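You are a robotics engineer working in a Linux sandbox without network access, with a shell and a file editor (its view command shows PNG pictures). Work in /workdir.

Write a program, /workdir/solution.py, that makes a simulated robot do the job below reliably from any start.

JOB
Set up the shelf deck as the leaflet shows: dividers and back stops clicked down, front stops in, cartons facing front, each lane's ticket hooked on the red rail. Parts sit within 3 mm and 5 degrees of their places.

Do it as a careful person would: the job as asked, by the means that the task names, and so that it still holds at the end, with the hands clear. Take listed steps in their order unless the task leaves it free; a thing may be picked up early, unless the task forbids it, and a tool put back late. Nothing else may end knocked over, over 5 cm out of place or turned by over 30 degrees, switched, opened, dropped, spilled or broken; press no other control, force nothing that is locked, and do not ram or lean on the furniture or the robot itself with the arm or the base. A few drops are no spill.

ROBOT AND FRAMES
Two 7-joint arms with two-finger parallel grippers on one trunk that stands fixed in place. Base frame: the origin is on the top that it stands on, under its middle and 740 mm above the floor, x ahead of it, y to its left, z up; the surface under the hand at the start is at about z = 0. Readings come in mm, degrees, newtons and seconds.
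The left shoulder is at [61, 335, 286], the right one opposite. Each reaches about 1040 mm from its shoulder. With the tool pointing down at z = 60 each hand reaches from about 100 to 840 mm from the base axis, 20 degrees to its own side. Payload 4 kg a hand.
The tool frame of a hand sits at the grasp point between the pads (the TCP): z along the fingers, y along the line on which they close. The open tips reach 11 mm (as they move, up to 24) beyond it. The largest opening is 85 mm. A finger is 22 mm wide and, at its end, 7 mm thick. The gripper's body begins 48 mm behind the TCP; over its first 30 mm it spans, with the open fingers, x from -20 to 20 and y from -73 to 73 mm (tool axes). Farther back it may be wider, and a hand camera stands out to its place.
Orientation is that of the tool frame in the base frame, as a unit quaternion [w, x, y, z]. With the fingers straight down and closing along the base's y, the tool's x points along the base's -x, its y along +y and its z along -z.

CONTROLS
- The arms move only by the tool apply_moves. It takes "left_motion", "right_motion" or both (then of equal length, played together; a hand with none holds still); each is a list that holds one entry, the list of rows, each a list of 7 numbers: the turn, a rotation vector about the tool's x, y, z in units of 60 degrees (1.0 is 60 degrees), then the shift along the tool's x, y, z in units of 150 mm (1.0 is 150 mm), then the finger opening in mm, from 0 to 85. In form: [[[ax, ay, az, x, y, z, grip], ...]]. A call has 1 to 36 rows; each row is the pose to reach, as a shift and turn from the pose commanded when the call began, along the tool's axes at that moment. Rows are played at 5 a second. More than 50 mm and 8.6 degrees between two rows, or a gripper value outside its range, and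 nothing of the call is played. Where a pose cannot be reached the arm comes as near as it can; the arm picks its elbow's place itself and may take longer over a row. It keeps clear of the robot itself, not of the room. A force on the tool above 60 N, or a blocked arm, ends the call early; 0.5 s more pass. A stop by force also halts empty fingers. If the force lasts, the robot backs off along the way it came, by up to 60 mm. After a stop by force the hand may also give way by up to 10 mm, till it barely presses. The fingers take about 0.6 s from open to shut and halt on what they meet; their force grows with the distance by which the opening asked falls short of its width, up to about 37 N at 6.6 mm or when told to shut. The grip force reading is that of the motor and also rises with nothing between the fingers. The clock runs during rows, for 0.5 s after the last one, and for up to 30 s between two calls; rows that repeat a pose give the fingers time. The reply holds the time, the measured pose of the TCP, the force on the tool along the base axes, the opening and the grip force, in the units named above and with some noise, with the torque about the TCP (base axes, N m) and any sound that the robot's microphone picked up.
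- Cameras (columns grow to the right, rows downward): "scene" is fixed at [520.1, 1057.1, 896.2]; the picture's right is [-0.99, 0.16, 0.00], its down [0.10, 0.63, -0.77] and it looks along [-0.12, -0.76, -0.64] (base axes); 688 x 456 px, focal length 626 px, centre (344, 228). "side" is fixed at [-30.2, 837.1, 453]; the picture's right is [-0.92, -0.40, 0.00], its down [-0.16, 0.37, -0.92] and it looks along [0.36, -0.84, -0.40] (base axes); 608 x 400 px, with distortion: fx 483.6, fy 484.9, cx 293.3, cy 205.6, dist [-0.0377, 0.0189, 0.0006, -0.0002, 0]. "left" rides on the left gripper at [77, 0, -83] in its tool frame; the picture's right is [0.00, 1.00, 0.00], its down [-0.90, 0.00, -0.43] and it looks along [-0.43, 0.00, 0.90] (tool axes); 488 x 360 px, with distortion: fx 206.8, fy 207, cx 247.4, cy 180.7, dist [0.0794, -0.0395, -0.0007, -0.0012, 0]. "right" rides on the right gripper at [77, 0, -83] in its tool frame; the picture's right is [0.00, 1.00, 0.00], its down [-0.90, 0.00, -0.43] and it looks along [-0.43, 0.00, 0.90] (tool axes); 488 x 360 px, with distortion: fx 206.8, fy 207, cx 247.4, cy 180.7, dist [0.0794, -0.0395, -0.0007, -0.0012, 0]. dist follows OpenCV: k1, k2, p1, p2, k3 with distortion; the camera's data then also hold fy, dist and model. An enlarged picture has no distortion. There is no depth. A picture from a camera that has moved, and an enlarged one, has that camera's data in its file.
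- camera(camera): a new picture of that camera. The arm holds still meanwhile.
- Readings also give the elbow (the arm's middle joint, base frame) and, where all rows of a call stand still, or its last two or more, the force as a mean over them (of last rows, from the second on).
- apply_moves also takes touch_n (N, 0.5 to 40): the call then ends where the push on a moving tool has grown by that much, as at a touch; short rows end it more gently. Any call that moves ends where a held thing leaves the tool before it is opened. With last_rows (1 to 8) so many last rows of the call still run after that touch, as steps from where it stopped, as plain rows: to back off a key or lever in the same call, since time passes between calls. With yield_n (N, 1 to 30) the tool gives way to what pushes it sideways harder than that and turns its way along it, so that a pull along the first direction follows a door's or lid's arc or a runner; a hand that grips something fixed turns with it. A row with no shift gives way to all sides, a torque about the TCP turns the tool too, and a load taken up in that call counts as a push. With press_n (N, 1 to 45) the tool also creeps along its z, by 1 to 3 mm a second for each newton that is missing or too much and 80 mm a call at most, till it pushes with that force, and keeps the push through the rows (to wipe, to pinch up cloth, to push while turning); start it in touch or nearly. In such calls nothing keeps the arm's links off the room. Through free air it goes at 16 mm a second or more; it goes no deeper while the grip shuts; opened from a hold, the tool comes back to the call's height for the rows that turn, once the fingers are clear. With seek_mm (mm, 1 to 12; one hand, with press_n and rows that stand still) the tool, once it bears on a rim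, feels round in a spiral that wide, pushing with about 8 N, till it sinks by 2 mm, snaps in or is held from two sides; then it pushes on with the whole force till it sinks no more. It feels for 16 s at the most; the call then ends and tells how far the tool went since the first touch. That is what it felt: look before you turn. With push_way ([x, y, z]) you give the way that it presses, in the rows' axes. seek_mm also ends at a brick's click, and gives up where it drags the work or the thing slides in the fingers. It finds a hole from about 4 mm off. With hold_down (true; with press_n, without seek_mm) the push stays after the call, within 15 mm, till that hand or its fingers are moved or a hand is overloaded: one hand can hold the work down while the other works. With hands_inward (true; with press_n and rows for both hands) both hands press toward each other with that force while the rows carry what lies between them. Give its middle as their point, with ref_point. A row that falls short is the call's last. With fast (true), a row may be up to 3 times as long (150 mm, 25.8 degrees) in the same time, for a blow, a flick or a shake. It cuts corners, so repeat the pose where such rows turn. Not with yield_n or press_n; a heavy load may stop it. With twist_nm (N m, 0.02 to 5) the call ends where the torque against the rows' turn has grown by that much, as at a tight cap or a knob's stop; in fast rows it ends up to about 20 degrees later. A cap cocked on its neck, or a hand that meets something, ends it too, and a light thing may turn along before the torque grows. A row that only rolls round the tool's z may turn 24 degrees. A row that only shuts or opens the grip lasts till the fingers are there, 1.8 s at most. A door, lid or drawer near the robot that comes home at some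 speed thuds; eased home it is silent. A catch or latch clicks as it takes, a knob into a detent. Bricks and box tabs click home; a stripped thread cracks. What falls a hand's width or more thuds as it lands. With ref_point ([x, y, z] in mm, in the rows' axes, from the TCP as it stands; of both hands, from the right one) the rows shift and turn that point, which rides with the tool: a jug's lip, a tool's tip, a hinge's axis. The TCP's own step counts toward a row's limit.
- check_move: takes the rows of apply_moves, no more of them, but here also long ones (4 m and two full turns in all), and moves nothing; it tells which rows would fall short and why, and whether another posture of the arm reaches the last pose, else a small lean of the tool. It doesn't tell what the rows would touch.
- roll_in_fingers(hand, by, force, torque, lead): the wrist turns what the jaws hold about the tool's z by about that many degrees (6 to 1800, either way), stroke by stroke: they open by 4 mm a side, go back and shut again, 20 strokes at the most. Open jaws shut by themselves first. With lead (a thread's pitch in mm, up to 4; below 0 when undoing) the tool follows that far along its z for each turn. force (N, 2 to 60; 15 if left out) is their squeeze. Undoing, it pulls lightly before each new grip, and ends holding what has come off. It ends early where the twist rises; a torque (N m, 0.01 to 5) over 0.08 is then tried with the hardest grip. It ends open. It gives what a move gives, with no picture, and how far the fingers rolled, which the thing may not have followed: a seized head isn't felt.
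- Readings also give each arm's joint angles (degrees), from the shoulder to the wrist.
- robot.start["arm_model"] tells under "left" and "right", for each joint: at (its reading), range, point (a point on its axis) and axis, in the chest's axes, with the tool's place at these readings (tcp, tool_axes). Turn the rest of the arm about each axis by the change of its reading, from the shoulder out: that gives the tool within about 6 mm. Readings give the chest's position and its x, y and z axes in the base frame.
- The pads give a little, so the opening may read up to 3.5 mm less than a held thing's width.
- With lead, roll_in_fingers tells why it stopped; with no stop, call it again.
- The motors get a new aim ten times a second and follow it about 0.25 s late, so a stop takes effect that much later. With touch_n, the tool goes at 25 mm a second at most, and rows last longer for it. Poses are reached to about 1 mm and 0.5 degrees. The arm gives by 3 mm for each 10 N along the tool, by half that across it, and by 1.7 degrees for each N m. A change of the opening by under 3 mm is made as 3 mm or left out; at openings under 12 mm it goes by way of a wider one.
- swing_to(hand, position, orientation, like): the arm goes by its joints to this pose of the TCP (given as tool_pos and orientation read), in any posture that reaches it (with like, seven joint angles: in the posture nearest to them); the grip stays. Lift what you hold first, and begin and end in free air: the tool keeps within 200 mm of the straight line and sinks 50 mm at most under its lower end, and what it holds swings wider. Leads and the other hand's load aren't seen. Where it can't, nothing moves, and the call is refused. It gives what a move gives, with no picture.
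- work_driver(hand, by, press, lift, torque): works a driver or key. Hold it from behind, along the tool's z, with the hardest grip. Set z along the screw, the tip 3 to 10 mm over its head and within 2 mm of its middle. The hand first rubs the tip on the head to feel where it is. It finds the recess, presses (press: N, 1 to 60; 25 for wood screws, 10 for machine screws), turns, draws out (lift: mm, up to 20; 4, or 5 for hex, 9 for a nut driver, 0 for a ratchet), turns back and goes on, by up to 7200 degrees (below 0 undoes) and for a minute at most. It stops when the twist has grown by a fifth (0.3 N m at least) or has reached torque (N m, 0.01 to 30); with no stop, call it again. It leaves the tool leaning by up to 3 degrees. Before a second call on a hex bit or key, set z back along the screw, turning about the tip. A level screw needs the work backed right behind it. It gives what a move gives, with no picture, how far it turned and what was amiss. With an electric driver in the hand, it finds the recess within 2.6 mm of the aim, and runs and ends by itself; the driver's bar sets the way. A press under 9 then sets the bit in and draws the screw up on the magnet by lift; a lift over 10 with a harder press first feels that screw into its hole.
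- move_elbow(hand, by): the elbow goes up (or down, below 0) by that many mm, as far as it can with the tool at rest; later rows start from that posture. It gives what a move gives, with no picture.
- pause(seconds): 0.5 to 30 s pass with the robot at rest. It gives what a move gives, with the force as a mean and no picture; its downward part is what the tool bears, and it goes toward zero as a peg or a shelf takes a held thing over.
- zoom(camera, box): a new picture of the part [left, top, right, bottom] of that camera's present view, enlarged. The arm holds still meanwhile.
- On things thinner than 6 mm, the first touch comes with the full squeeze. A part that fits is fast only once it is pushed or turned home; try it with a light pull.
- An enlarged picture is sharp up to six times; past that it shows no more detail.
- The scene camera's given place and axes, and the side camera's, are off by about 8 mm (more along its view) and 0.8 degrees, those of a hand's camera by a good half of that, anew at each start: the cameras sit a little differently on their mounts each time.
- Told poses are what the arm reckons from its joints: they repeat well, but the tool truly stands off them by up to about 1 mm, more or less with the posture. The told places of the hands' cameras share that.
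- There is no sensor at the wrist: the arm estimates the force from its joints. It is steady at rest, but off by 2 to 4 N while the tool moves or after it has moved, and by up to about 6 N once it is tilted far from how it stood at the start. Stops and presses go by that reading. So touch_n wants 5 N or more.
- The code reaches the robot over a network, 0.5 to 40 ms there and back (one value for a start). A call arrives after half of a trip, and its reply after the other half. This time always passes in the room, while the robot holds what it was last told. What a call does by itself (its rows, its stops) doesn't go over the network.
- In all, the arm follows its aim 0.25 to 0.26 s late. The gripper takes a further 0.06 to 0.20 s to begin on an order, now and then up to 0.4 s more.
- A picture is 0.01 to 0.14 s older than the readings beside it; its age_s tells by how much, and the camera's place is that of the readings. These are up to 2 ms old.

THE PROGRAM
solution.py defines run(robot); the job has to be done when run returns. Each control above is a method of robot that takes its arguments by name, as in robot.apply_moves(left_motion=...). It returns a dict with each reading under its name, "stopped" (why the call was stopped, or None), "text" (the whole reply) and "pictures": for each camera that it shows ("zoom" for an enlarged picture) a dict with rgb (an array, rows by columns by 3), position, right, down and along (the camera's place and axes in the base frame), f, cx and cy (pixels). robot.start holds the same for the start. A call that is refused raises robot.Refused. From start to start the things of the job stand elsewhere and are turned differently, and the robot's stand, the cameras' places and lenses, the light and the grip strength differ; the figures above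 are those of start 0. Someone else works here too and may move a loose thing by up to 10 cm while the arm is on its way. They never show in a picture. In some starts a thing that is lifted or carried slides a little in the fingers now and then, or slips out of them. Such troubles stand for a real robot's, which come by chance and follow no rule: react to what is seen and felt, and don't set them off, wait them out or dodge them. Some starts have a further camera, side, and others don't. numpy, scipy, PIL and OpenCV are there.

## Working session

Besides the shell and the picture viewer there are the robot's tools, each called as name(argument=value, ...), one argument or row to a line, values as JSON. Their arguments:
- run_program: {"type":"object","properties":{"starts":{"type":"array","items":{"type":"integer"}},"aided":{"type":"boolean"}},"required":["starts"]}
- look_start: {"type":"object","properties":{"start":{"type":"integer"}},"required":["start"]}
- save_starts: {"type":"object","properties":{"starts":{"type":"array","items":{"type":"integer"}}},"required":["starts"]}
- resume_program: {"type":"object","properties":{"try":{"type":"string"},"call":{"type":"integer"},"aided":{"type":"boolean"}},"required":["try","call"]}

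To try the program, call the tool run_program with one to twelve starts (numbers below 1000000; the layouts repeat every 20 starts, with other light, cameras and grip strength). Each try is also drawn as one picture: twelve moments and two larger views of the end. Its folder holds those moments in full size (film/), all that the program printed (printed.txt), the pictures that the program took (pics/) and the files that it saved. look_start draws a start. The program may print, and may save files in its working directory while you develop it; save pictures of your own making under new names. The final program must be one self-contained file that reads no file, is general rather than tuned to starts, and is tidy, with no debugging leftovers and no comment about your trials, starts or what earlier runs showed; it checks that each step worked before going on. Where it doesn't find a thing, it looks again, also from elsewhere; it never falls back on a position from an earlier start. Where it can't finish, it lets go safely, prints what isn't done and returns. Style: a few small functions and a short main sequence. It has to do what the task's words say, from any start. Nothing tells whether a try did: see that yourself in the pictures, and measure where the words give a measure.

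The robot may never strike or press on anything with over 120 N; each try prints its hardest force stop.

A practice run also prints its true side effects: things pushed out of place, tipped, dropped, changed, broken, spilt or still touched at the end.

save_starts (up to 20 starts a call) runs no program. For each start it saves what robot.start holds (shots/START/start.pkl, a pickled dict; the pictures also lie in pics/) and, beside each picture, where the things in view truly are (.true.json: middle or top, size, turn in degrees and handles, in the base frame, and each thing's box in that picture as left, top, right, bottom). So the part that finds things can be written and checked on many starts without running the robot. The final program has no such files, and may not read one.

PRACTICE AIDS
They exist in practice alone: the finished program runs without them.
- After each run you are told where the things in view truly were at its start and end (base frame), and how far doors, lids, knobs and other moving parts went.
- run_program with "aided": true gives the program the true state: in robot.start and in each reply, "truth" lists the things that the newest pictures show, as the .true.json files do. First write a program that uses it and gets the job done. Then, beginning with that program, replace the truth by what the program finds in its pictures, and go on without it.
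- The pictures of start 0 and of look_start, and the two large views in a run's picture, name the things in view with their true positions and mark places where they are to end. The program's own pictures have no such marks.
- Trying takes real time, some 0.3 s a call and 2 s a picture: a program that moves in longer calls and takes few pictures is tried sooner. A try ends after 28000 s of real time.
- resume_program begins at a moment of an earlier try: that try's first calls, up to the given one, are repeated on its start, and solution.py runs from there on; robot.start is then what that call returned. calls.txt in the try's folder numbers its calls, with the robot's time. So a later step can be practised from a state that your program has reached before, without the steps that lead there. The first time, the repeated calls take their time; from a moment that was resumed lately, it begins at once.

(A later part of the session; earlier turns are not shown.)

```bash
cd /workdir && cat dev/src/10_geometry.py dev/src/20_shapes.py dev/src/25_kinds.py
```

```text
import collections
import contextlib
import copy
import dataclasses
import functools
import itertools

import cv2
import numpy as np
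from scipy import ndimage
from scipy.spatial import ConvexHull
from scipy.spatial.transform import Rotation


# ---------------------------------------------------------------- geometry (mm, degrees)

def pose(x=0.0, y=0.0, z=0.0, yaw=0.0, pitch=0.0, roll=0.0):
    T = np.eye(4)
    T[:3, :3] = Rotation.from_euler("xyz", [roll, pitch, yaw], degrees=True).as_matrix()
    T[:3, 3] = x, y, z
    return T


def twist(v):
    """The pose of a shift v[:3] and a rotation vector v[3:]."""
    T = np.eye(4)
    T[:3, :3] = Rotation.from_rotvec(np.radians(v[3:6])).as_matrix()
    T[:3, 3] = v[:3]
    return T


def untwist(T):
    return np.r_[T[:3, 3], np.degrees(Rotation.from_matrix(T[:3, :3]).as_rotvec())]


def inverse(T):
    return np.linalg.inv(T)


def apply(T, points):
    return np.asarray(points, float) @ T[:3, :3].T + T[:3, 3]


def heading(T):
    return np.degrees(np.arctan2(T[1, 0], T[0, 0]))


def offset(A, B):
    """Distance and angle between two poses."""
    v = untwist(inverse(A) @ B)
    return np.linalg.norm(v[:3]), np.linalg.norm(v[3:])


def raised(T, by):
    return pose(z=by) @ T


def box(x0, x1, y0, y1, z0, z1):
    return np.array([[x, y, z] for x in (x0, x1) for y in (y0, y1) for z in (z0, z1)], float)


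def plate(half_outline, axis, a, b):
    """A plate from a to b along an axis, its outline mirrored about the upright middle line."""
    return np.array([np.insert([s * u, z], axis, t) for u, z in half_outline for s in (-1, 1) for t in (a, b)], float)


def drum(radius, z0, z1):
    return np.array([[radius * np.cos(a), radius * np.sin(a), z] for a in np.arange(8) * np.pi / 4 for z in (z0, z1)])


def hole(x, y, z, half_x, half_y):
    return np.array([[x + a * half_x, y + b * half_y, z] for a, b in ((-1, -1), (1, -1), (1, 1), (-1, 1))], float)


class Shape:
    """Convex solids and the rims of holes, with points sampled along their edges."""

    def __init__(self, solids, rims=(), step=3.0, bevel=0.0):
        self.planes = []
        self.corners = np.vstack(solids)
        self.half = np.ptp(self.corners, axis=0) / 2
        self.middle = self.corners.min(0) + self.half
        edges = []
        for corners in solids:
            hull = ConvexHull(corners)
            normals = hull.equations[:, :3]
            self.planes.append(np.unique(hull.equations.round(5), axis=0))
            for i, k in np.ndindex(hull.neighbors.shape):
                j = hull.neighbors[i, k]
                if j > i and normals[i] @ normals[j] < 0.999:
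                    edges.append((*corners[np.delete(hull.simplices[i], k)], normals[i], normals[j]))
        for rim in rims:
            normal = np.cross(rim[1] - rim[0], rim[2] - rim[1])
            normal /= np.linalg.norm(normal)
            edges += [(a, b, normal, normal) for a, b in zip(rim, np.roll(rim, -1, axis=0))]
        samples = []
        for a, b, n1, n2 in edges:
            length = np.linalg.norm(b - a)
            count = int(np.clip(length / step, 1, 30))
            samples += [(a + (b - a) * (k + 0.5) / count, (b - a) / length, n1, n2) for k in range(count)]
        samples = np.array(samples)
        open_air = self.distance(samples[:, 0] + 0.3 * (samples[:, 2] + samples[:, 3])) > 0
        self.sharp, self.tangents, self.n1, self.n2 = samples[open_air].transpose(1, 0, 2)
        self.frame = np.vstack([self.corners, self.sharp])
        self.points = self.sharp - bevel * (self.n1 + self.n2)

    def distance(self, points):
        """A lower bound of each point's distance to the solids, negative inside them."""
        return np.min([(points @ p[:, :3].T + p[:, 3]).max(axis=-1) for p in self.planes], axis=0)

    def nearest(self, points, limit):
        """The least distance of some points to the solids, if under a limit."""
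        near = (np.abs(points - self.middle) < self.half + limit).all(1)
        return min(limit, self.distance(points[near]).min()) if near.any() else limit

    def hides(self, points, eye, margin=-0.05):
        """Which points have a solid between themselves and the eye."""
        rays = eye - points
        hidden = np.zeros(len(points), bool)
        for p in self.planes:
            slope = rays @ p[:, :3].T
            t = (margin - points @ p[:, :3].T - p[:, 3]) / np.where(np.abs(slope) < 1e-9, 1e-9, slope)
            enter = np.where(slope < 0, t, 0).max(axis=1).clip(0)
            leave = np.where(slope < 0, 1, t).min(axis=1).clip(None, 1)
            hidden |= leave > enter
        return hidden

    def probes(self):
        """Points inside the shape, beginning near its middle, and points a little way outside it."""
        random = np.random.default_rng(0)
        points = random.uniform(self.corners.min(0) - 14, self.corners.max(0) + 14, (60000, 3))
        distance = self.distance(points)
        inside, outside = points[distance < -0.5][:60], points[(distance > 7) & (distance < 14)][:60]
        return inside[np.linalg.norm(inside - inside.mean(0), axis=1).argsort()], outside

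    def seen_from(self, eye):
        rays = eye - self.points
        rays /= np.linalg.norm(rays, axis=1, keepdims=True)
        facing = np.maximum((rays * self.n1).sum(1), (rays * self.n2).sum(1)) > 0.05
        return facing & ~self.hides(self.sharp, eye)


def gap_between(shape, T, bodies, limit):
    """The least distance, if under a limit, from a shape at a pose to bodies, each a shape and its pose."""
    for other, U in bodies:
        M = inverse(U) @ T
        if np.linalg.norm(apply(M, shape.middle) - other.middle) < np.linalg.norm(shape.half) + np.linalg.norm(other.half) + limit:
            limit = shape.nearest(apply(inverse(M), other.frame), other.nearest(apply(M, shape.frame), max(limit, 0)))
            if limit <= 0:
                return 0.0
    return limit


def lookalikes(shape):
    """The turns about its middle after which a shape takes up about the same room."""
    middle, turns = pose(*shape.middle), [twist(np.r_[0, 0, 0, v]) for v in Rotation.create_group("O").as_rotvec(degrees=True)]
    return [middle @ T @ inverse(middle) for T in turns if np.abs(np.abs(T[:3, :3]) @ shape.half - shape.half).max() < 2]


def resting_poses(shape):
    """The ways in which a shape can lie on a top."""
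    hull, areas = ConvexHull(shape.corners), {}
    for corners, plane in zip(shape.corners[hull.simplices], hull.equations.round(3)):
        areas[tuple(plane)] = areas.get(tuple(plane), 0) + np.linalg.norm(np.cross(*(corners[1:] - corners[0]))) / 2
    rests = []
    for plane in (plane for plane, area in areas.items() if area > 0.04 * hull.area):
        rests.append(pose(z=-plane[3]))
        rests[-1][:3, :3] = Rotation.align_vectors([[0, 0, -1]], [plane[:3]])[0].as_matrix()
    return rests

# ---------------------------------------------------------------- the things of the job
# Every part's frame has x toward the shelf's back, y to the left and z up from its underside.

DECK_TOP = 34.0
LANES = (64.0, 0.0, -64.0)
DIVIDER_LINES = (96.0, 32.0, -32.0, -96.0)

DECK = Shape(
    [box(-83.2, 86.8, -112, 112, 0, DECK_TOP), box(-85.9, -83.2, -112, 112, 0, DECK_TOP + 12)]
    + [box(x - 3.8, x + 3.8, y - 2.8, y + 2.8, DECK_TOP, DECK_TOP + 7.6) for x in (-69, 69) for y in DIVIDER_LINES]
    + [box(24.4, 39.6, y - 3.6, y + 3.6, DECK_TOP, DECK_TOP + 7.6) for y in LANES],
    [hole(-62.1, y, DECK_TOP, 1.9, 22.5) for y in LANES])
DIVIDER = Shape(
    [plate([(77, 1), (77, 43), (72.5, 53.3), (62, 58)], 1, -1.5, 1.5)]
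    + [box(x - 8, x + 8, -7, 7, 0, 9) for x in (-69, 69)], step=2.0)
BACK_STOP = Shape(
    [plate([(14, 0), (21, 16), (21, 68), (15, 74)], 0, -20, -16), box(-16, 22, -14, 14, 0, 9)],
    [hole(0, 0, 9, 8.6, 4.65), hole(0, 0, 0, 8.6, 4.65)[::-1]], step=2.0)
FRONT_STOP = Shape([plate([(22, 0), (22, 42), (18, 46)], 0, -1.5, 1.5)], step=1.5)
CARTON = Shape([box(-17, 17, -28, 28, 0, 100)], bevel=0.33)
TICKET = Shape([box(-4.5, -2.2, -24, 24, 0, 22), box(-4.5, 4.3, -24, 24, 22, 38), box(2, 4.3, -24, 24, 11, 22)],
               [apply(pose(-4.55, pitch=-90), hole(15.2, 0, 0, 12.6, 21.4))], step=2.0)
SLOT_RACK = Shape([box(-22, 22, -115, 115, 0, 16)], [hole(0, y, 16, 1.9, 23) for y in (-78, 0, 78)], step=5.0)
HOOK_RACK = Shape([box(-20, 20, -115, 115, 0, 12), box(-1, 1, -115, 115, 12, 42)], step=5.0)
LEAFLET_FACE = pose(pitch=30.2)
LEAFLET = Shape([apply(LEAFLET_FACE, box(0, 2, -213, 213, 0, 305))],
                [apply(LEAFLET_FACE @ pose(pitch=-90), hole(141, 0, 0, *half)) for half in ((133, 68), (44.3, 203))], step=10.0)

COLUMN = Shape([drum(54, 0, 330)], step=20.0)
TRUNK = Shape([drum(50, 0, 120)], step=20.0)

# Brightness, red against blue and green against both; and the mean and spread of each colour in these terms.
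TINTS = np.float32([[1 / 3, 1, -0.5], [1 / 3, 0, 1], [1 / 3, -1, -0.5]])
COLOURS = {"pink": [(0.1, 0.3, -0.22), (0.5, 0.13, 0.08)], "green": [(0.0, 0.08, 0.29), (0.5, 0.11, 0.1)],
           "blue": [(0.0, -0.45, 0.01), (0.5, 0.16, 0.07)], "grey": [(0.05, 0.1, 0.01), (0.4, 0.032, 0.035)],
           "black": [(-0.85, 0.09, 0.0), (0.38, 0.09, 0.06)], "wood": [(0.0, 0.68, 0.06), (0.5, 0.17, 0.08)]}


def tip_reach(gap):
    """How far the finger tips stand beyond the TCP."""
    return np.sqrt(57.5 ** 2 - (gap / 2 - 5.5) ** 2) - 33.3


@functools.lru_cache(maxsize=None)
def hand_shape(gap, whole=True):
    """The gripper in the tool frame; the whole hand also has its camera and the wrist."""
    y, tip = gap / 2, tip_reach(gap)
    elbow = np.interp(gap, [0, 50, 85], [57, 62, 63]), np.interp(gap, [0, 85], [-65, -90])

    def link(half_x, outline):
        return [np.array([[x, s * u, z] for u, z in outline for x in (-half_x, half_x)]) for s in (-1, 1)]

    return Shape(
        link(11, [(y, tip), (y + 7, tip), (y + 8, tip - 38), (y, tip - 38)])
        + link(8, [(y + 7, tip - 14), (y + 15, tip - 36), (y + 32, tip - 49), (y + 2, tip - 50)])
        + link(19.5, [(y + 2, tip - 44), (y + 8, tip - 39), (y + 14, tip - 44), (19, -78), (7, -78)])
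        + link(14, [(y + 22, tip - 46), (y + 31, tip - 48), (elbow[0] + 7, elbow[1]), (elbow[0] + 5, elbow[1] - 8), (30, -90)])
        + [box(-20, 20, -30, 30, -78, -48), box(-23, 23, -38, 38, -100, -78), drum(42, -150, -100)]
        + whole * [drum(48, -330, -150), box(60, 101, -16, 16, -117, -81), box(-62, 75, -21, 21, -124, -83),
                   box(20, 83, -47, 47, -170, -139)], step=7.0)
class Grasp:
    """The tool's pose in a part's frame, the width between the pads and how poor a hold it is."""

    def __init__(self, T, width, cost=0.0):
        self.pose, self.width, self.cost = T, width, cost

    def opening(self, slack):
        return max(13, round(self.width + slack))


def pinches(axis, width, point, over, cost=0.0):
    """Grasps from all round that close along one of a part's axes, with the tips so far over a point."""
    y, u, v = np.roll(np.eye(3), -axis, axis=0)
    grasps = []
    for angle, flip in itertools.product(np.radians(range(0, 360, 10)), (1, -1)):
        z = np.cos(angle) * u + np.sin(angle) * v
        T = pose(*(point + (over - tip_reach(width)) * z))
        T[:3, :3] = np.c_[np.cross(flip * y, z), flip * y, z]
        grasps.append(Grasp(T, width, cost))
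    return grasps


def printed(x, ys, zs, contrast, marked):
    """A face of a part as points, its normal, which of the points lie on a white label, and how plain that should be."""
    y, z = (a.ravel() for a in np.meshgrid(np.linspace(*ys, 24), np.linspace(*zs, 24)))
    return np.c_[np.full(y.size, x), y, z], np.array([np.sign(x), 0, 0]), marked(y, z), contrast


@dataclasses.dataclass(eq=False, repr=False)
class Kind:
    name: str
    shape: Shape
    grasps: list = ()
    hover: tuple = ()           # how far behind and over its place it is lined up
    gate: tuple = ()            # the same for a point on its way down
    clicks: bool = False
    soft: bool = False
    prints: list = ()           # faces that tell its front from its back
    flips: list = ()            # half turns after which its outline looks the same
    two_sided: bool = False


HALF_TURN = pose(yaw=180)
DECKS, LEAFLETS = Kind("deck", DECK), Kind("leaflet", LEAFLET)
SLOT_RACKS, HOOK_RACKS = Kind("rack of the front stops", SLOT_RACK), Kind("rack of the tickets", HOOK_RACK)
DIVIDERS = Kind(
    "divider", DIVIDER, hover=(0, 28), gate=(0, 12), clicks=True, two_sided=True,
    grasps=pinches(1, 3, (0, 0, 47), 12) + pinches(1, 3, (-25, 0, 47), 12, 4) + pinches(1, 3, (25, 0, 47), 12, 4)
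    + pinches(2, 9, (-69, 0, 4.5), -2.7, 4) + pinches(2, 9, (69, 0, 4.5), -2.7, 4)
    + pinches(2, 57, (-30, 0, 29.5), 1, 8) + pinches(2, 57, (30, 0, 29.5), 1, 8)
    + pinches(1, 3, (-58, 0, 38), 10, 10) + pinches(1, 3, (58, 0, 38), 10, 10))
BACK_STOPS = Kind(
    "back stop", BACK_STOP, hover=(0, 64), gate=(0, 12), clicks=True,
    grasps=pinches(0, 4, (-18, 0, 63), 11) + pinches(1, 42, (-18, 0, 60), 6, 6)
    + pinches(1, 28, (10, 0, 4.5), 12, 3) + pinches(2, 9, (14, 0, 4.5), 10, 2) + pinches(1, 42, (-18, 0, 30), 2, 8))
FRONT_STOPS = Kind(
    "front stop", FRONT_STOP, hover=(0, 72), gate=(0, 17), two_sided=True,
    grasps=pinches(0, 3, (0, 0, 37), 9) + pinches(1, 44, (0, 0, 34), 6, 3) + pinches(1, 44, (0, 0, 14), 1.2, 6)
    + pinches(1, 44, (0, 0, 32), 1.2, 8) + pinches(0, 3, (0, 0, 23), 0, 8) + pinches(2, 46, (0, 0, 23), 1.2, 10))
CARTONS = Kind(
    "carton", CARTON, hover=(-3, 106), gate=(1.4, 24), soft=True,
    grasps=pinches(0, 34, (0, 0, 90), 8) + pinches(1, 56, (0, 0, 90), 8) + pinches(0, 34, (0, 0, 90), 2, 2)
    + pinches(1, 56, (0, 0, 90), 2, 2) + pinches(0, 34, (0, 0, 40), 8, 4) + pinches(1, 56, (0, 0, 40), 8, 4)
    + pinches(0, 34, (0, 0, 12), 6, 8) + pinches(1, 56, (0, 0, 12), 6, 8),
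    prints=[printed(-17, (-24, 24), (16, 64), 0.5, lambda y, z: np.hypot(y, z - 44) < 12.5),
            printed(17, (-24, 24), (6, 64), 0.5, lambda y, z: (abs(y) < 17) & (abs(z - 23) < 17))],
    flips=[pose(), HALF_TURN, pose(z=100, roll=180), pose(z=100, roll=180) @ HALF_TURN])
TICKETS = Kind(
    "ticket", TICKET, hover=(-8, 40), gate=(0.4, 16),
    grasps=pinches(1, 48, (-9, 0, 33), 5) + pinches(0, 8.8, (0, 0, 31), 5, 2) + pinches(1, 48, (0, 0, 10), 1, 6)
    + pinches(1, 48, (0, 0, 28), 1, 8) + pinches(2, 38, (-1, 0, 19), 2, 10),
    prints=[printed(-4.5, (-20, 20), (16, 37), 1.2, lambda y, z: z < 27.8)], flips=[pose(), HALF_TURN])
RACKS = {FRONT_STOPS: SLOT_RACKS, TICKETS: HOOK_RACKS}
RIDING_HEIGHTS = {FRONT_STOPS: 5.0, TICKETS: 20.0}


def is_near(kind, T, place):
    """Whether a part at a pose is well within the bounds of a place."""
    middle = pose(*kind.shape.middle)
    offsets = [offset(T @ middle, U @ middle) for U in [place] + kind.two_sided * [place @ HALF_TURN]]
    return any(distance < 2.5 and angle < 4.2 for distance, angle in offsets)


@dataclasses.dataclass(eq=False)
class Thing:
    kind: Kind
    colour: str
    pose: np.ndarray
    seat: np.ndarray = None     # its place in the deck's frame, once it sits there
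    origin: np.ndarray = None   # where it was last taken from
    proof: np.ndarray = None    # how well each of its flips agrees with the print seen so far

    @property
    def shape(self):
        return self.kind.shape

    @property
    def corners(self):
        return apply(self.pose, self.shape.corners)

    @property
    def middle(self):
        return apply(self.pose, self.shape.middle)
```

```bash
cd /workdir && cat dev/src/30_vision.py dev/src/40_arm.py
```

```text
# ---------------------------------------------------------------- pictures

def camera_pose(picture):
    T = pose(*picture["position"])
    T[:3, :3] = Rotation.from_matrix(np.c_[picture["right"], picture["down"], picture["along"]]).as_matrix()
    return T


class View:
    """A picture without distortion, and the camera that took it."""

    def __init__(self, picture, arm):
        self.f, self.centre = picture["f"], np.array([picture["cx"], picture["cy"]]) - 0.5
        self.rgb = np.ascontiguousarray(picture["rgb"])
        self.valid = np.ones(self.rgb.shape[:2], np.uint8)
        if "dist" in picture:
            K = np.array([[self.f, 0, self.centre[0]], [0, self.f, self.centre[1]], [0, 0, 1]])
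            lens = K.copy()
            lens[1, 1] = picture["fy"]
            maps = cv2.initUndistortRectifyMap(lens, np.array(picture["dist"]), None, K, self.rgb.shape[1::-1], cv2.CV_32FC1)
            self.rgb = cv2.remap(self.rgb, *maps, cv2.INTER_CUBIC, borderMode=cv2.BORDER_REPLICATE)
            self.valid = cv2.remap(self.valid, *maps, cv2.INTER_NEAREST)
        self.valid = cv2.erode(self.valid, np.ones((7, 7)), borderValue=0)
        self.log = cv2.GaussianBlur(np.log(self.rgb.astype(np.float32) + 15), (0, 0), 0.8)
        self.arm, self.told, self.edge_maps = arm, arm.shift @ camera_pose(picture), {}
        self.hands = [(hand_shape(round(a.gap), whole=a is not arm), a.tool) for a in (arm, arm.other)]

    @property
    def camera(self):
        return self.told @ self.arm.mount

    def project(self, points, camera=None):
        q = apply(inverse(self.camera if camera is None else camera), points)
        return self.f * q[..., :2] / np.maximum(q[..., 2:], 1.0) + self.centre

    def scale(self, point):
        """Pixels per mm at a point."""
        return self.f / max(apply(inverse(self.camera), point)[2], 20.0)

    def lookup(self, image, points):
        """The values of a map of this picture at some points; the border's for those beyond it."""
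        u, v = np.rint(self.project(points)).astype(int).T
        return image[v.clip(0, image.shape[0] - 1), u.clip(0, image.shape[1] - 1)]

    def shows(self, points, others=()):
        """Which points lie in the picture and are hidden neither by the hands nor by other things."""
        ok = self.lookup(self.valid, points) > 0
        for shape, T, margin in [(*hand, 0.5) for hand in self.hands] + [(*other, -0.05) for other in others]:
            back = inverse(T)
            ok &= ~shape.hides(apply(back, points), apply(back, self.camera[:3, 3]), margin)
        return ok

    def free(self):
        """The pixels that the hands leave free."""
        u, v = np.meshgrid(*(np.arange(2, n, 4) for n in self.valid.shape[::-1]))
        rays = np.c_[(np.c_[u.ravel(), v.ravel()] - self.centre) / self.f, np.ones(u.size)]
        free = self.shows(apply(self.camera, 500 * rays)).reshape(u.shape).astype(np.float32)
        return cv2.resize(cv2.erode(free, np.ones((3, 3))), self.valid.shape[::-1])

    def tints(self):
        """The tints of the pixels, measured from the table's."""
        tints = self.log @ TINTS
        spots = spread_over(np.arange(100, 650, 15), np.arange(-500, 560, 15), [0])[:, :3, 3]
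        table = np.vstack([self.lookup(tints, spots[self.shows(spots)]), *tints[30::100, 30::100]])
        return tints - np.float32([np.percentile(table[:, 0], 35), *np.median(table[:, 1:], axis=0)])

    def contours(self):
        """For each pixel, how clearly an edge passes through it, and the angle of that edge's normal."""
        gx, gy = (cv2.Sobel(self.log, cv2.CV_32F, *order, scale=1 / 8) for order in ((1, 0), (0, 1)))
        xx, yy, xy = (cv2.blur((a * b).mean(2), (3, 3)) for a, b in ((gx, gx), (gy, gy), (gx, gy)))
        return np.clip((np.hypot(xx - yy, 2 * xy) ** 0.5 - 0.008) / 0.03, 0, 1), 0.5 * np.arctan2(2 * xy, xx - yy)

    def without(self, bodies):
        """A copy whose contours leave out the hands and the edges of some bodies."""
        mask = np.zeros(self.valid.shape, np.uint8)
        for shape, T in bodies:
            use = shape.seen_from(apply(inverse(T), self.camera[:3, 3]))
            ends = np.stack([self.project(apply(T, (shape.points + k * shape.tangents)[use])) for k in (-4, 4)], 1)
            cv2.polylines(mask, ends.clip(-999, 1999).round().astype(np.int32), False, 1, round(3 + 2 * self.scale(T[:3, 3])))
        view = copy.copy(self)
        view.contours, view.edge_maps = (self.contours[0] * (1 - mask) * self.free, self.contours[1]), {}
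        return view

    def likeness(self, colour):
        mean, spread = np.float32(COLOURS[colour])
        return np.exp(-0.125 * (((self.tints - mean) / spread) ** 2).sum(2) ** 2)


class Edges:
    """For the visible edge points of a shape at a pose, the edges found beside them in a view."""

    def __init__(self, shape, T, view, reach, others=()):
        points = apply(T, shape.points)
        use = shape.seen_from(apply(inverse(T), view.camera[:3, 3])) & view.shows(points, others)
        self.view, self.count, self.scale = view, use.sum(), view.scale(points.mean(0))
        self.points, self.normals, self.found = np.zeros((0, 3)), np.zeros((0, 2)), np.zeros((0, 2))
        if not self.count:
            return
        uv = view.project(points[use])
        along = view.project(apply(T, shape.points + 0.01 * shape.tangents)[use]) - uv
        along /= np.linalg.norm(along, axis=1, keepdims=True) + 1e-12
        across = along[:, ::-1] * [-1, 1]
        radius = max(2.0, reach * self.scale)
        s = np.arange(-int(2 * radius) - 2, int(2 * radius) + 3) / 2
        lines = [(uv[:, None] + e * along[:, None] + s[:, None] * across[:, None]).astype(np.float32) for e in (-1.5, 0, 1.5)]
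        profile = np.mean([cv2.remap(view.log, xy, None, cv2.INTER_LINEAR, borderMode=cv2.BORDER_REPLICATE) for xy in lines], 0)
        g = 2 * np.sqrt((np.gradient(profile, axis=1) ** 2).mean(2))
        peak = (g[:, 1:-1] >= g[:, :-2]) & (g[:, 1:-1] >= g[:, 2:]) & (g[:, 1:-1] > 0.012)
        merit = peak * np.sqrt(g[:, 1:-1]) * np.exp(-(s[1:-1] / radius) ** 2)
        i, k = np.arange(len(uv)), merit.argmax(1) + 1
        before, at, after = g[i, k - 1], g[i, k], g[i, k + 1]
        shift = s[k] + 0.25 * (before - after) / np.minimum(before - 2 * at + after, -1e-9)
        hit = merit.max(1) > 0
        self.points, self.normals, self.found = shape.points[use][hit], across[hit], (uv + shift[:, None] * across)[hit]

    def errors(self, T, camera=None):
        """How far, in mm, the shape's edges at pose T miss the found ones."""
        uv = self.view.project(apply(T, self.points), camera)
        return ((uv - self.found) * self.normals).sum(1) / self.scale


def solve(errors, x, sigma, spread):
    """Robust least squares, from x on, for small corrections whose expected sizes are sigma (0: fixed).

    Neighbouring edge points err alike, so that each counts for a fraction of a measurement."""
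    sigma, x = np.array(sigma, float), x.copy()
    free = np.flatnonzero(sigma)
    for _ in range(4):
        e = errors(x)
        J = np.array([errors(x + 0.01 * np.eye(len(x))[k]) - e for k in free]).T / 0.01
        w = 1 / (1 + (e / spread) ** 2) / max(spread, 0.3) ** 2 / 12
        prior = np.diag(sigma[free] ** -2.0)
        x[free] -= np.linalg.solve(J.T * w @ J + prior, J.T * w @ e + prior @ x[free])
    return x


def fit(shape, T, views, sigma, reach=3.0, others=(), pivot=None):
    """Pull a shape onto the edges in the views. Its pose may change along and about the pivot's axes.

    Returns the pose and the share of its visible edge points that have an edge on them."""
    pivot = T if pivot is None else pivot
    start = inverse(pivot) @ T
    x = np.zeros(6)
    for r in [reach * 0.7 ** k for k in range(12) if reach * 0.7 ** k > 0.7] + [0.7, 0.7]:
        edges = [Edges(shape, T, view, r, others) for view in views]
        if sum(len(e.points) for e in edges) < 8:
            return T, 0.0
        spread = max(r / 4, 0.4 / max(e.scale for e in edges))
        x = solve(lambda v: np.concatenate([e.errors(pivot @ twist(v) @ start) for e in edges]), x, sigma, spread)
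        T = pivot @ twist(x) @ start
    hits = sum((np.abs(e.errors(T)) < max(0.5, 1.0 / e.scale)).sum() for e in edges)
    return T, hits / sum(e.count for e in edges)


def edge_maps(view, tolerance):
    """For eight directions, how clearly an edge of that direction passes within tolerance pixels."""
    strength, angle = view.contours
    disc = cv2.getStructuringElement(cv2.MORPH_ELLIPSE, (2 * int(tolerance / 2) + 1,) * 2)
    maps = [cv2.dilate(strength * np.square(np.square(np.square(np.sin(angle - k * np.pi / 8)))), disc) for k in range(8)]
    return np.dstack([cv2.GaussianBlur(m, (0, 0), max(tolerance / 3, 0.5)) for m in maps]).astype(np.float16)


def edge_scores(shape, poses, view, tolerance, count=100):
    """How well the edges in a view bear out each of many poses of a shape, from 0 to 1."""
    pixels = round(tolerance * view.scale(poses[:, :3, 3].mean(0)))
    if pixels not in view.edge_maps:
        view.edge_maps[pixels] = edge_maps(view, pixels)
    maps = view.edge_maps[pixels]
    pick = np.linspace(0, len(shape.points) - 1, count).astype(int)
    points, tangents, n1, n2 = (a[pick].astype(np.float32) for a in (shape.points, shape.tangents, shape.n1, shape.n2))
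    h, w = view.valid.shape
    scores = []
    for M in np.array_split((inverse(view.camera) @ poses).astype(np.float32), len(poses) // 4000 + 1):
        turn = M[:, :3, :3].transpose(0, 2, 1)
        q, d = points @ turn + M[:, None, :3, 3], tangents @ turn
        facing = np.minimum((n1 @ turn * q).sum(2), (n2 @ turn * q).sum(2)) < 0
        xy = q[..., :2] / np.maximum(q[..., 2:], 1)
        along = d[..., :2] - xy * d[..., 2:]
        k = np.rint(np.arctan2(along[..., 1], along[..., 0]) * 8 / np.pi).astype(int) % 8
        u, v = np.rint(view.f * xy + view.centre).astype(int).transpose(2, 0, 1)
        inside = (u >= 0) & (u < w) & (v >= 0) & (v < h)
        value = np.where(inside, maps[v * inside, u * inside, k], 0.15)
        scores.append((value * facing).sum(1) / np.maximum(facing.sum(1), 1))
    return np.concatenate(scores)


def spread_over(xs, ys, yaws, rest=np.eye(4)):
    """All poses with these places and turns on the top, for one way of resting on it."""
    poses = np.repeat(np.array([pose(yaw=a) @ rest for a in yaws])[None], len(xs) * len(ys), axis=0)
    poses[:, :, :2, 3] += np.stack(np.meshgrid(xs, ys), -1).reshape(-1, 1, 2)
    return poses.reshape(-1, 4, 4)
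# ---------------------------------------------------------------- arms

DOWN = pose(pitch=180)
UPPER_ARM, FOREARM, WRIST = 421.0, 314.0, 310.0
ELBOW_UP = [0, 0, 0, 105, 0, 75, 0]


class Failed(Exception):
    """A step did not work."""


class Blocked(Failed):
    """No grasp does for a part as things stand."""


class Stuck(Failed):
    """An arm was held up on its way."""


class Unseen(Failed):
    """A thing is nowhere to be seen."""


class Missing(Failed):
    """A thing is not where it was thought to be."""

    def __init__(self, thing):
        super().__init__(f"a {thing.kind.name} is not where it was")
        self.thing = thing


def lean_and_turn(T):
    """A tool's lean from straight down, as a rotation vector, and its turn about its own axis."""
    axis = np.array([T[1, 2], -T[0, 2], 0])
    lean = np.degrees(np.arctan2(np.linalg.norm(axis), -T[2, 2])) * axis / (np.linalg.norm(axis) + 1e-12)
    return lean, heading(twist(np.r_[0, 0, 0, -lean]) @ T @ DOWN)


class Arm:
    def __init__(self, robot, name):
        self.robot, self.name, self.side = robot, name, 1 if name == "left" else -1
        self.other = self.load = self.grasp = None
        self.mishaps = []           # tool poses at which something went wrong
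        self.shift = np.eye(4)      # from the pose that the arm tells to the one that it has
        self.read(robot.start)
        self.shoulder = np.add(robot.start["chest position"], robot.start["arm_model"][name]["point"][1])
        self.rest = pose(340, 400 * self.side, 330, 180) @ DOWN
        self.aside = pose(300, 700 * self.side, 350, 180 + 45 * self.side) @ DOWN
        self.grip, self.mount, self.lens = 85.0, np.eye(4), robot.start["pictures"][name]
        self.eye = inverse(self.tool) @ camera_pose(self.lens)

    def read(self, reply):
        told = pose(*reply[self.name + "_tool_pos"])
        told[:3, :3] = Rotation.from_quat(np.roll(reply[self.name + "_orientation"], -1)).as_matrix()
        self.gap, self.squeeze = reply[self.name + "_finger_gap"], reply[self.name + "_gripper_force"]
        self.roll = -self.side * reply[self.name + "_joint angles"][6]
        self.joints, self.elbow, self.force = reply[self.name + "_joint angles"], reply[self.name + "_elbow"], reply[self.name + "_ft_force"]  #DEV
        self.locate(self.shift @ told)

    def locate(self, tool):
        self.tool = tool
        if self.load:
            self.load.pose = tool @ inverse(self.grasp.pose)

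    def correct(self, error):
        self.shift = error @ self.shift
        self.locate(error @ self.tool)

    def bodies(self, T=None):
        """The hand, and what it holds, with the tool at a pose."""
        T = self.tool if T is None else T
        hand = [(hand_shape(round(max(self.gap, self.grip))), T)]
        return hand + [(self.load.shape, T @ inverse(self.grasp.pose))] if self.load else hand

    def strain(self, T):
        """How awkward a pose is for this arm with its elbow up; endless where it is out of reach."""
        x, y, z = spine = (T[:3, 3] - np.outer([120, 220, WRIST], T[:3, 2])).T
        distance = np.linalg.norm(spine[:, -1] - self.shoulder)
        column = np.hypot(x - self.shoulder[0], abs(y) - abs(self.shoulder[1]))[z < 420].min(initial=999)
        trunk = np.hypot(x - 25 + z / 4, y).min()
        bend, roll = self.wrist(T)
        if not (255 < distance < 715 and 12 < bend < 112 and abs(roll) < 165 and column > 122 and trunk > 75):
            return np.inf
        excess = [(self.side * roll - 100) / 40, (-self.side * roll - 60) / 40, (bend - 90) / 15, (30 - bend) / 12,
                  (300 - distance) / 30, (distance - 620) / 60, (-self.side * T[1, 3] - 50) / 150,
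                  (160 - column) / 20, (130 - trunk) / 25]
        return (np.maximum(excess, 0) ** 2).sum()

    def risk(self, T):
        """The cost of a pose near those at which something went wrong; endless after two mishaps like it."""
        angles = [offset(mishap, T)[1] for mishap in self.mishaps if np.linalg.norm((mishap - T)[:2, 3]) < 40]
        alike = sum(angle < 25 for angle in angles)
        return 8 * alike + 4 * len(angles) if alike < 2 else np.inf

    def wrist(self, T):
        """The wrist's bend, and its roll from the middle of its range, with the elbow up."""
        reach = T[:3, 3] - WRIST * T[:3, 2] - self.shoulder
        distance = np.linalg.norm(reach)
        out = reach / distance
        up = np.array([0, 0, 1]) - out * out[2]
        cosine = min(max((distance ** 2 + FOREARM ** 2 - UPPER_ARM ** 2) / (2 * distance * FOREARM), -1), 1)
        x, y, z = (cosine * out - np.sqrt(1 - cosine ** 2) * up / np.linalg.norm(up)) @ T[:3, :3]
        return np.degrees([np.arctan2(np.hypot(x, y), z), np.arctan2(y, x)])

    def line(self, A, B, step=40.0):
        """Poses from A to B. The tool turns the way round that keeps the wrist off its stop."""
        (lean0, turn0), (lean1, turn1) = lean_and_turn(A), lean_and_turn(B)
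        options = []
        for turn in (turn1 - turn0) % 360 - np.array([0, 360]):
            shift, angle = B[:3, 3] - A[:3, 3], abs(turn) + np.linalg.norm(lean1 - lean0)
            count = int(max(np.linalg.norm(shift) / step, angle / 7.5)) + 1
            poses = [twist(np.r_[A[:3, 3] + t * shift, lean0 + t * (lean1 - lean0)]) @ pose(yaw=turn0 + t * turn) @ DOWN
                     for t in np.arange(count + 1) / count]
            if abs(turn) < 20:
                return poses[1:]
            rolls = np.unwrap([self.roll] + [self.wrist(T)[1] for T in poses], period=360)
            options.append((abs(rolls[-1]) > 180, abs(turn), poses[1:]))
        return min(options, key=lambda option: option[:2])[2]

    def motion(self, poses):
        scale = np.array([150, 150, 150, 60, 60, 60])
        rows = [[*np.roll(untwist(inverse(self.tool) @ T) / scale, 3).tolist(), float(self.grip)] for T in poses]
        return {self.name + "_motion": [rows]}

    def can_follow(self, poses):
        some = poses[::-len(poses) // 30][::-1]
        return self.name + " hand would fall short" not in self.robot.check_move(**self.motion(some))

    def holds(self):
        return self.squeeze > 3 and self.gap > 1.5

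    def follow(self, reply):
        """Take in the readings of both arms, and notice if a hand has lost its load."""
        for arm in (self.other, self):
            arm.read(reply)
        for arm in (self.other, self):
            if arm.load and not arm.holds():
                fallen, self.load, self.other.load = arm.load, None, None
                note("  SLIPPED", arm.tool, arm.gap, arm.squeeze)  #DEV
                raise Missing(fallen)
        return reply

    def play(self, poses, **options):
        """Move through poses, in as many calls as they need. Returns the last reply."""
        for k in range(0, len(poses), 35):
            rows = poses[k:k + 35]
            reply = self.follow(self.robot.apply_moves(**self.motion(rows + rows[-1:]), **options))
            if options and reply["stopped"]:
                break
            if reply["stopped"] or offset(self.tool, rows[-1])[0] > 25:
                note("  HELD", reply["text"][:400])  #DEV
                self.mishaps.append(poses[-1])
                raise Stuck(f"the {self.name} arm was held up")
        return reply

    def move(self, target, step=40.0, **options):
        return self.play(self.line(self.tool, target, step), **options)

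    def fingers(self, opening):
        self.grip = opening
        self.play([self.tool] * 2)

    def press(self, force, **options):
        """Push straight down with a force, and tell whether something clicked."""
        reply = self.play([self.tool] * 2, press_n=force, push_way=(-self.tool[2, :3]).tolist(), **options)
        return any(sound in str(reply.get("heard")) for sound in ("snap", "click"))

    def swing_to_rest(self):
        """Go to the pose of rest by the joints, which brings the elbow up."""
        if self.tool[2, 3] < self.rest[2, 3] - 20:
            self.move(raised(self.tool, self.rest[2, 3] - self.tool[2, 3]))
        turn = np.roll(Rotation.from_matrix(self.rest[:3, :3]).as_quat(), 1)
        with contextlib.suppress(self.robot.Refused):
            self.follow(self.robot.swing_to(hand=self.name, position=self.rest[:3, 3].tolist(), orientation=turn.tolist(), like=ELBOW_UP))

    def viewpoint(self, point, azimuth, tilt, distance):
        """The tool's pose for a look at a point, tilted from straight down toward an azimuth."""
        return pose(*point, yaw=azimuth) @ pose(pitch=-tilt) @ pose(yaw=90, roll=180) @ pose(z=-distance) @ inverse(self.eye)

    def faces(self, point):
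        x, y, z = apply(inverse(self.tool @ self.eye), point)
        return np.hypot(x, y) < 1.2 * z

    def look(self, points=None, margin=0.0):
        """A whole picture, or one enlarged to some points with a margin in mm."""
        if points is None:
            return View(self.robot.camera(camera=self.name)["pictures"][self.name], self)
        lens, size = self.lens, np.array(self.lens["rgb"].shape[1::-1])
        q = apply(inverse(self.tool @ self.eye @ self.mount), points)
        q[:, 2] = np.maximum(q[:, 2], np.maximum(np.hypot(q[:, 0], q[:, 1]) / 1.5, 20))
        K = np.array([[lens["f"], 0, lens["cx"]], [0, lens.get("fy", lens["f"]), lens["cy"]], [0, 0, 1]])
        uv = cv2.projectPoints(q, np.zeros(3), np.zeros(3), K, np.array(lens.get("dist", [0.0] * 5)))[0].reshape(-1, 2)
        low, high = uv.min(0).clip(0, size), uv.max(0).clip(0, size)
        half = size / 2 * np.clip(((high - low + 2 * margin * lens["f"] / q[:, 2].mean()) / size).max(), 1 / 6, 1)
        middle = np.clip((low + high) / 2, half, size - half)
        reply = self.robot.zoom(camera=self.name, box=[int(v) for v in (*(middle - half), *(middle + half))])
        return View(reply["pictures"]["zoom"], self)
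```

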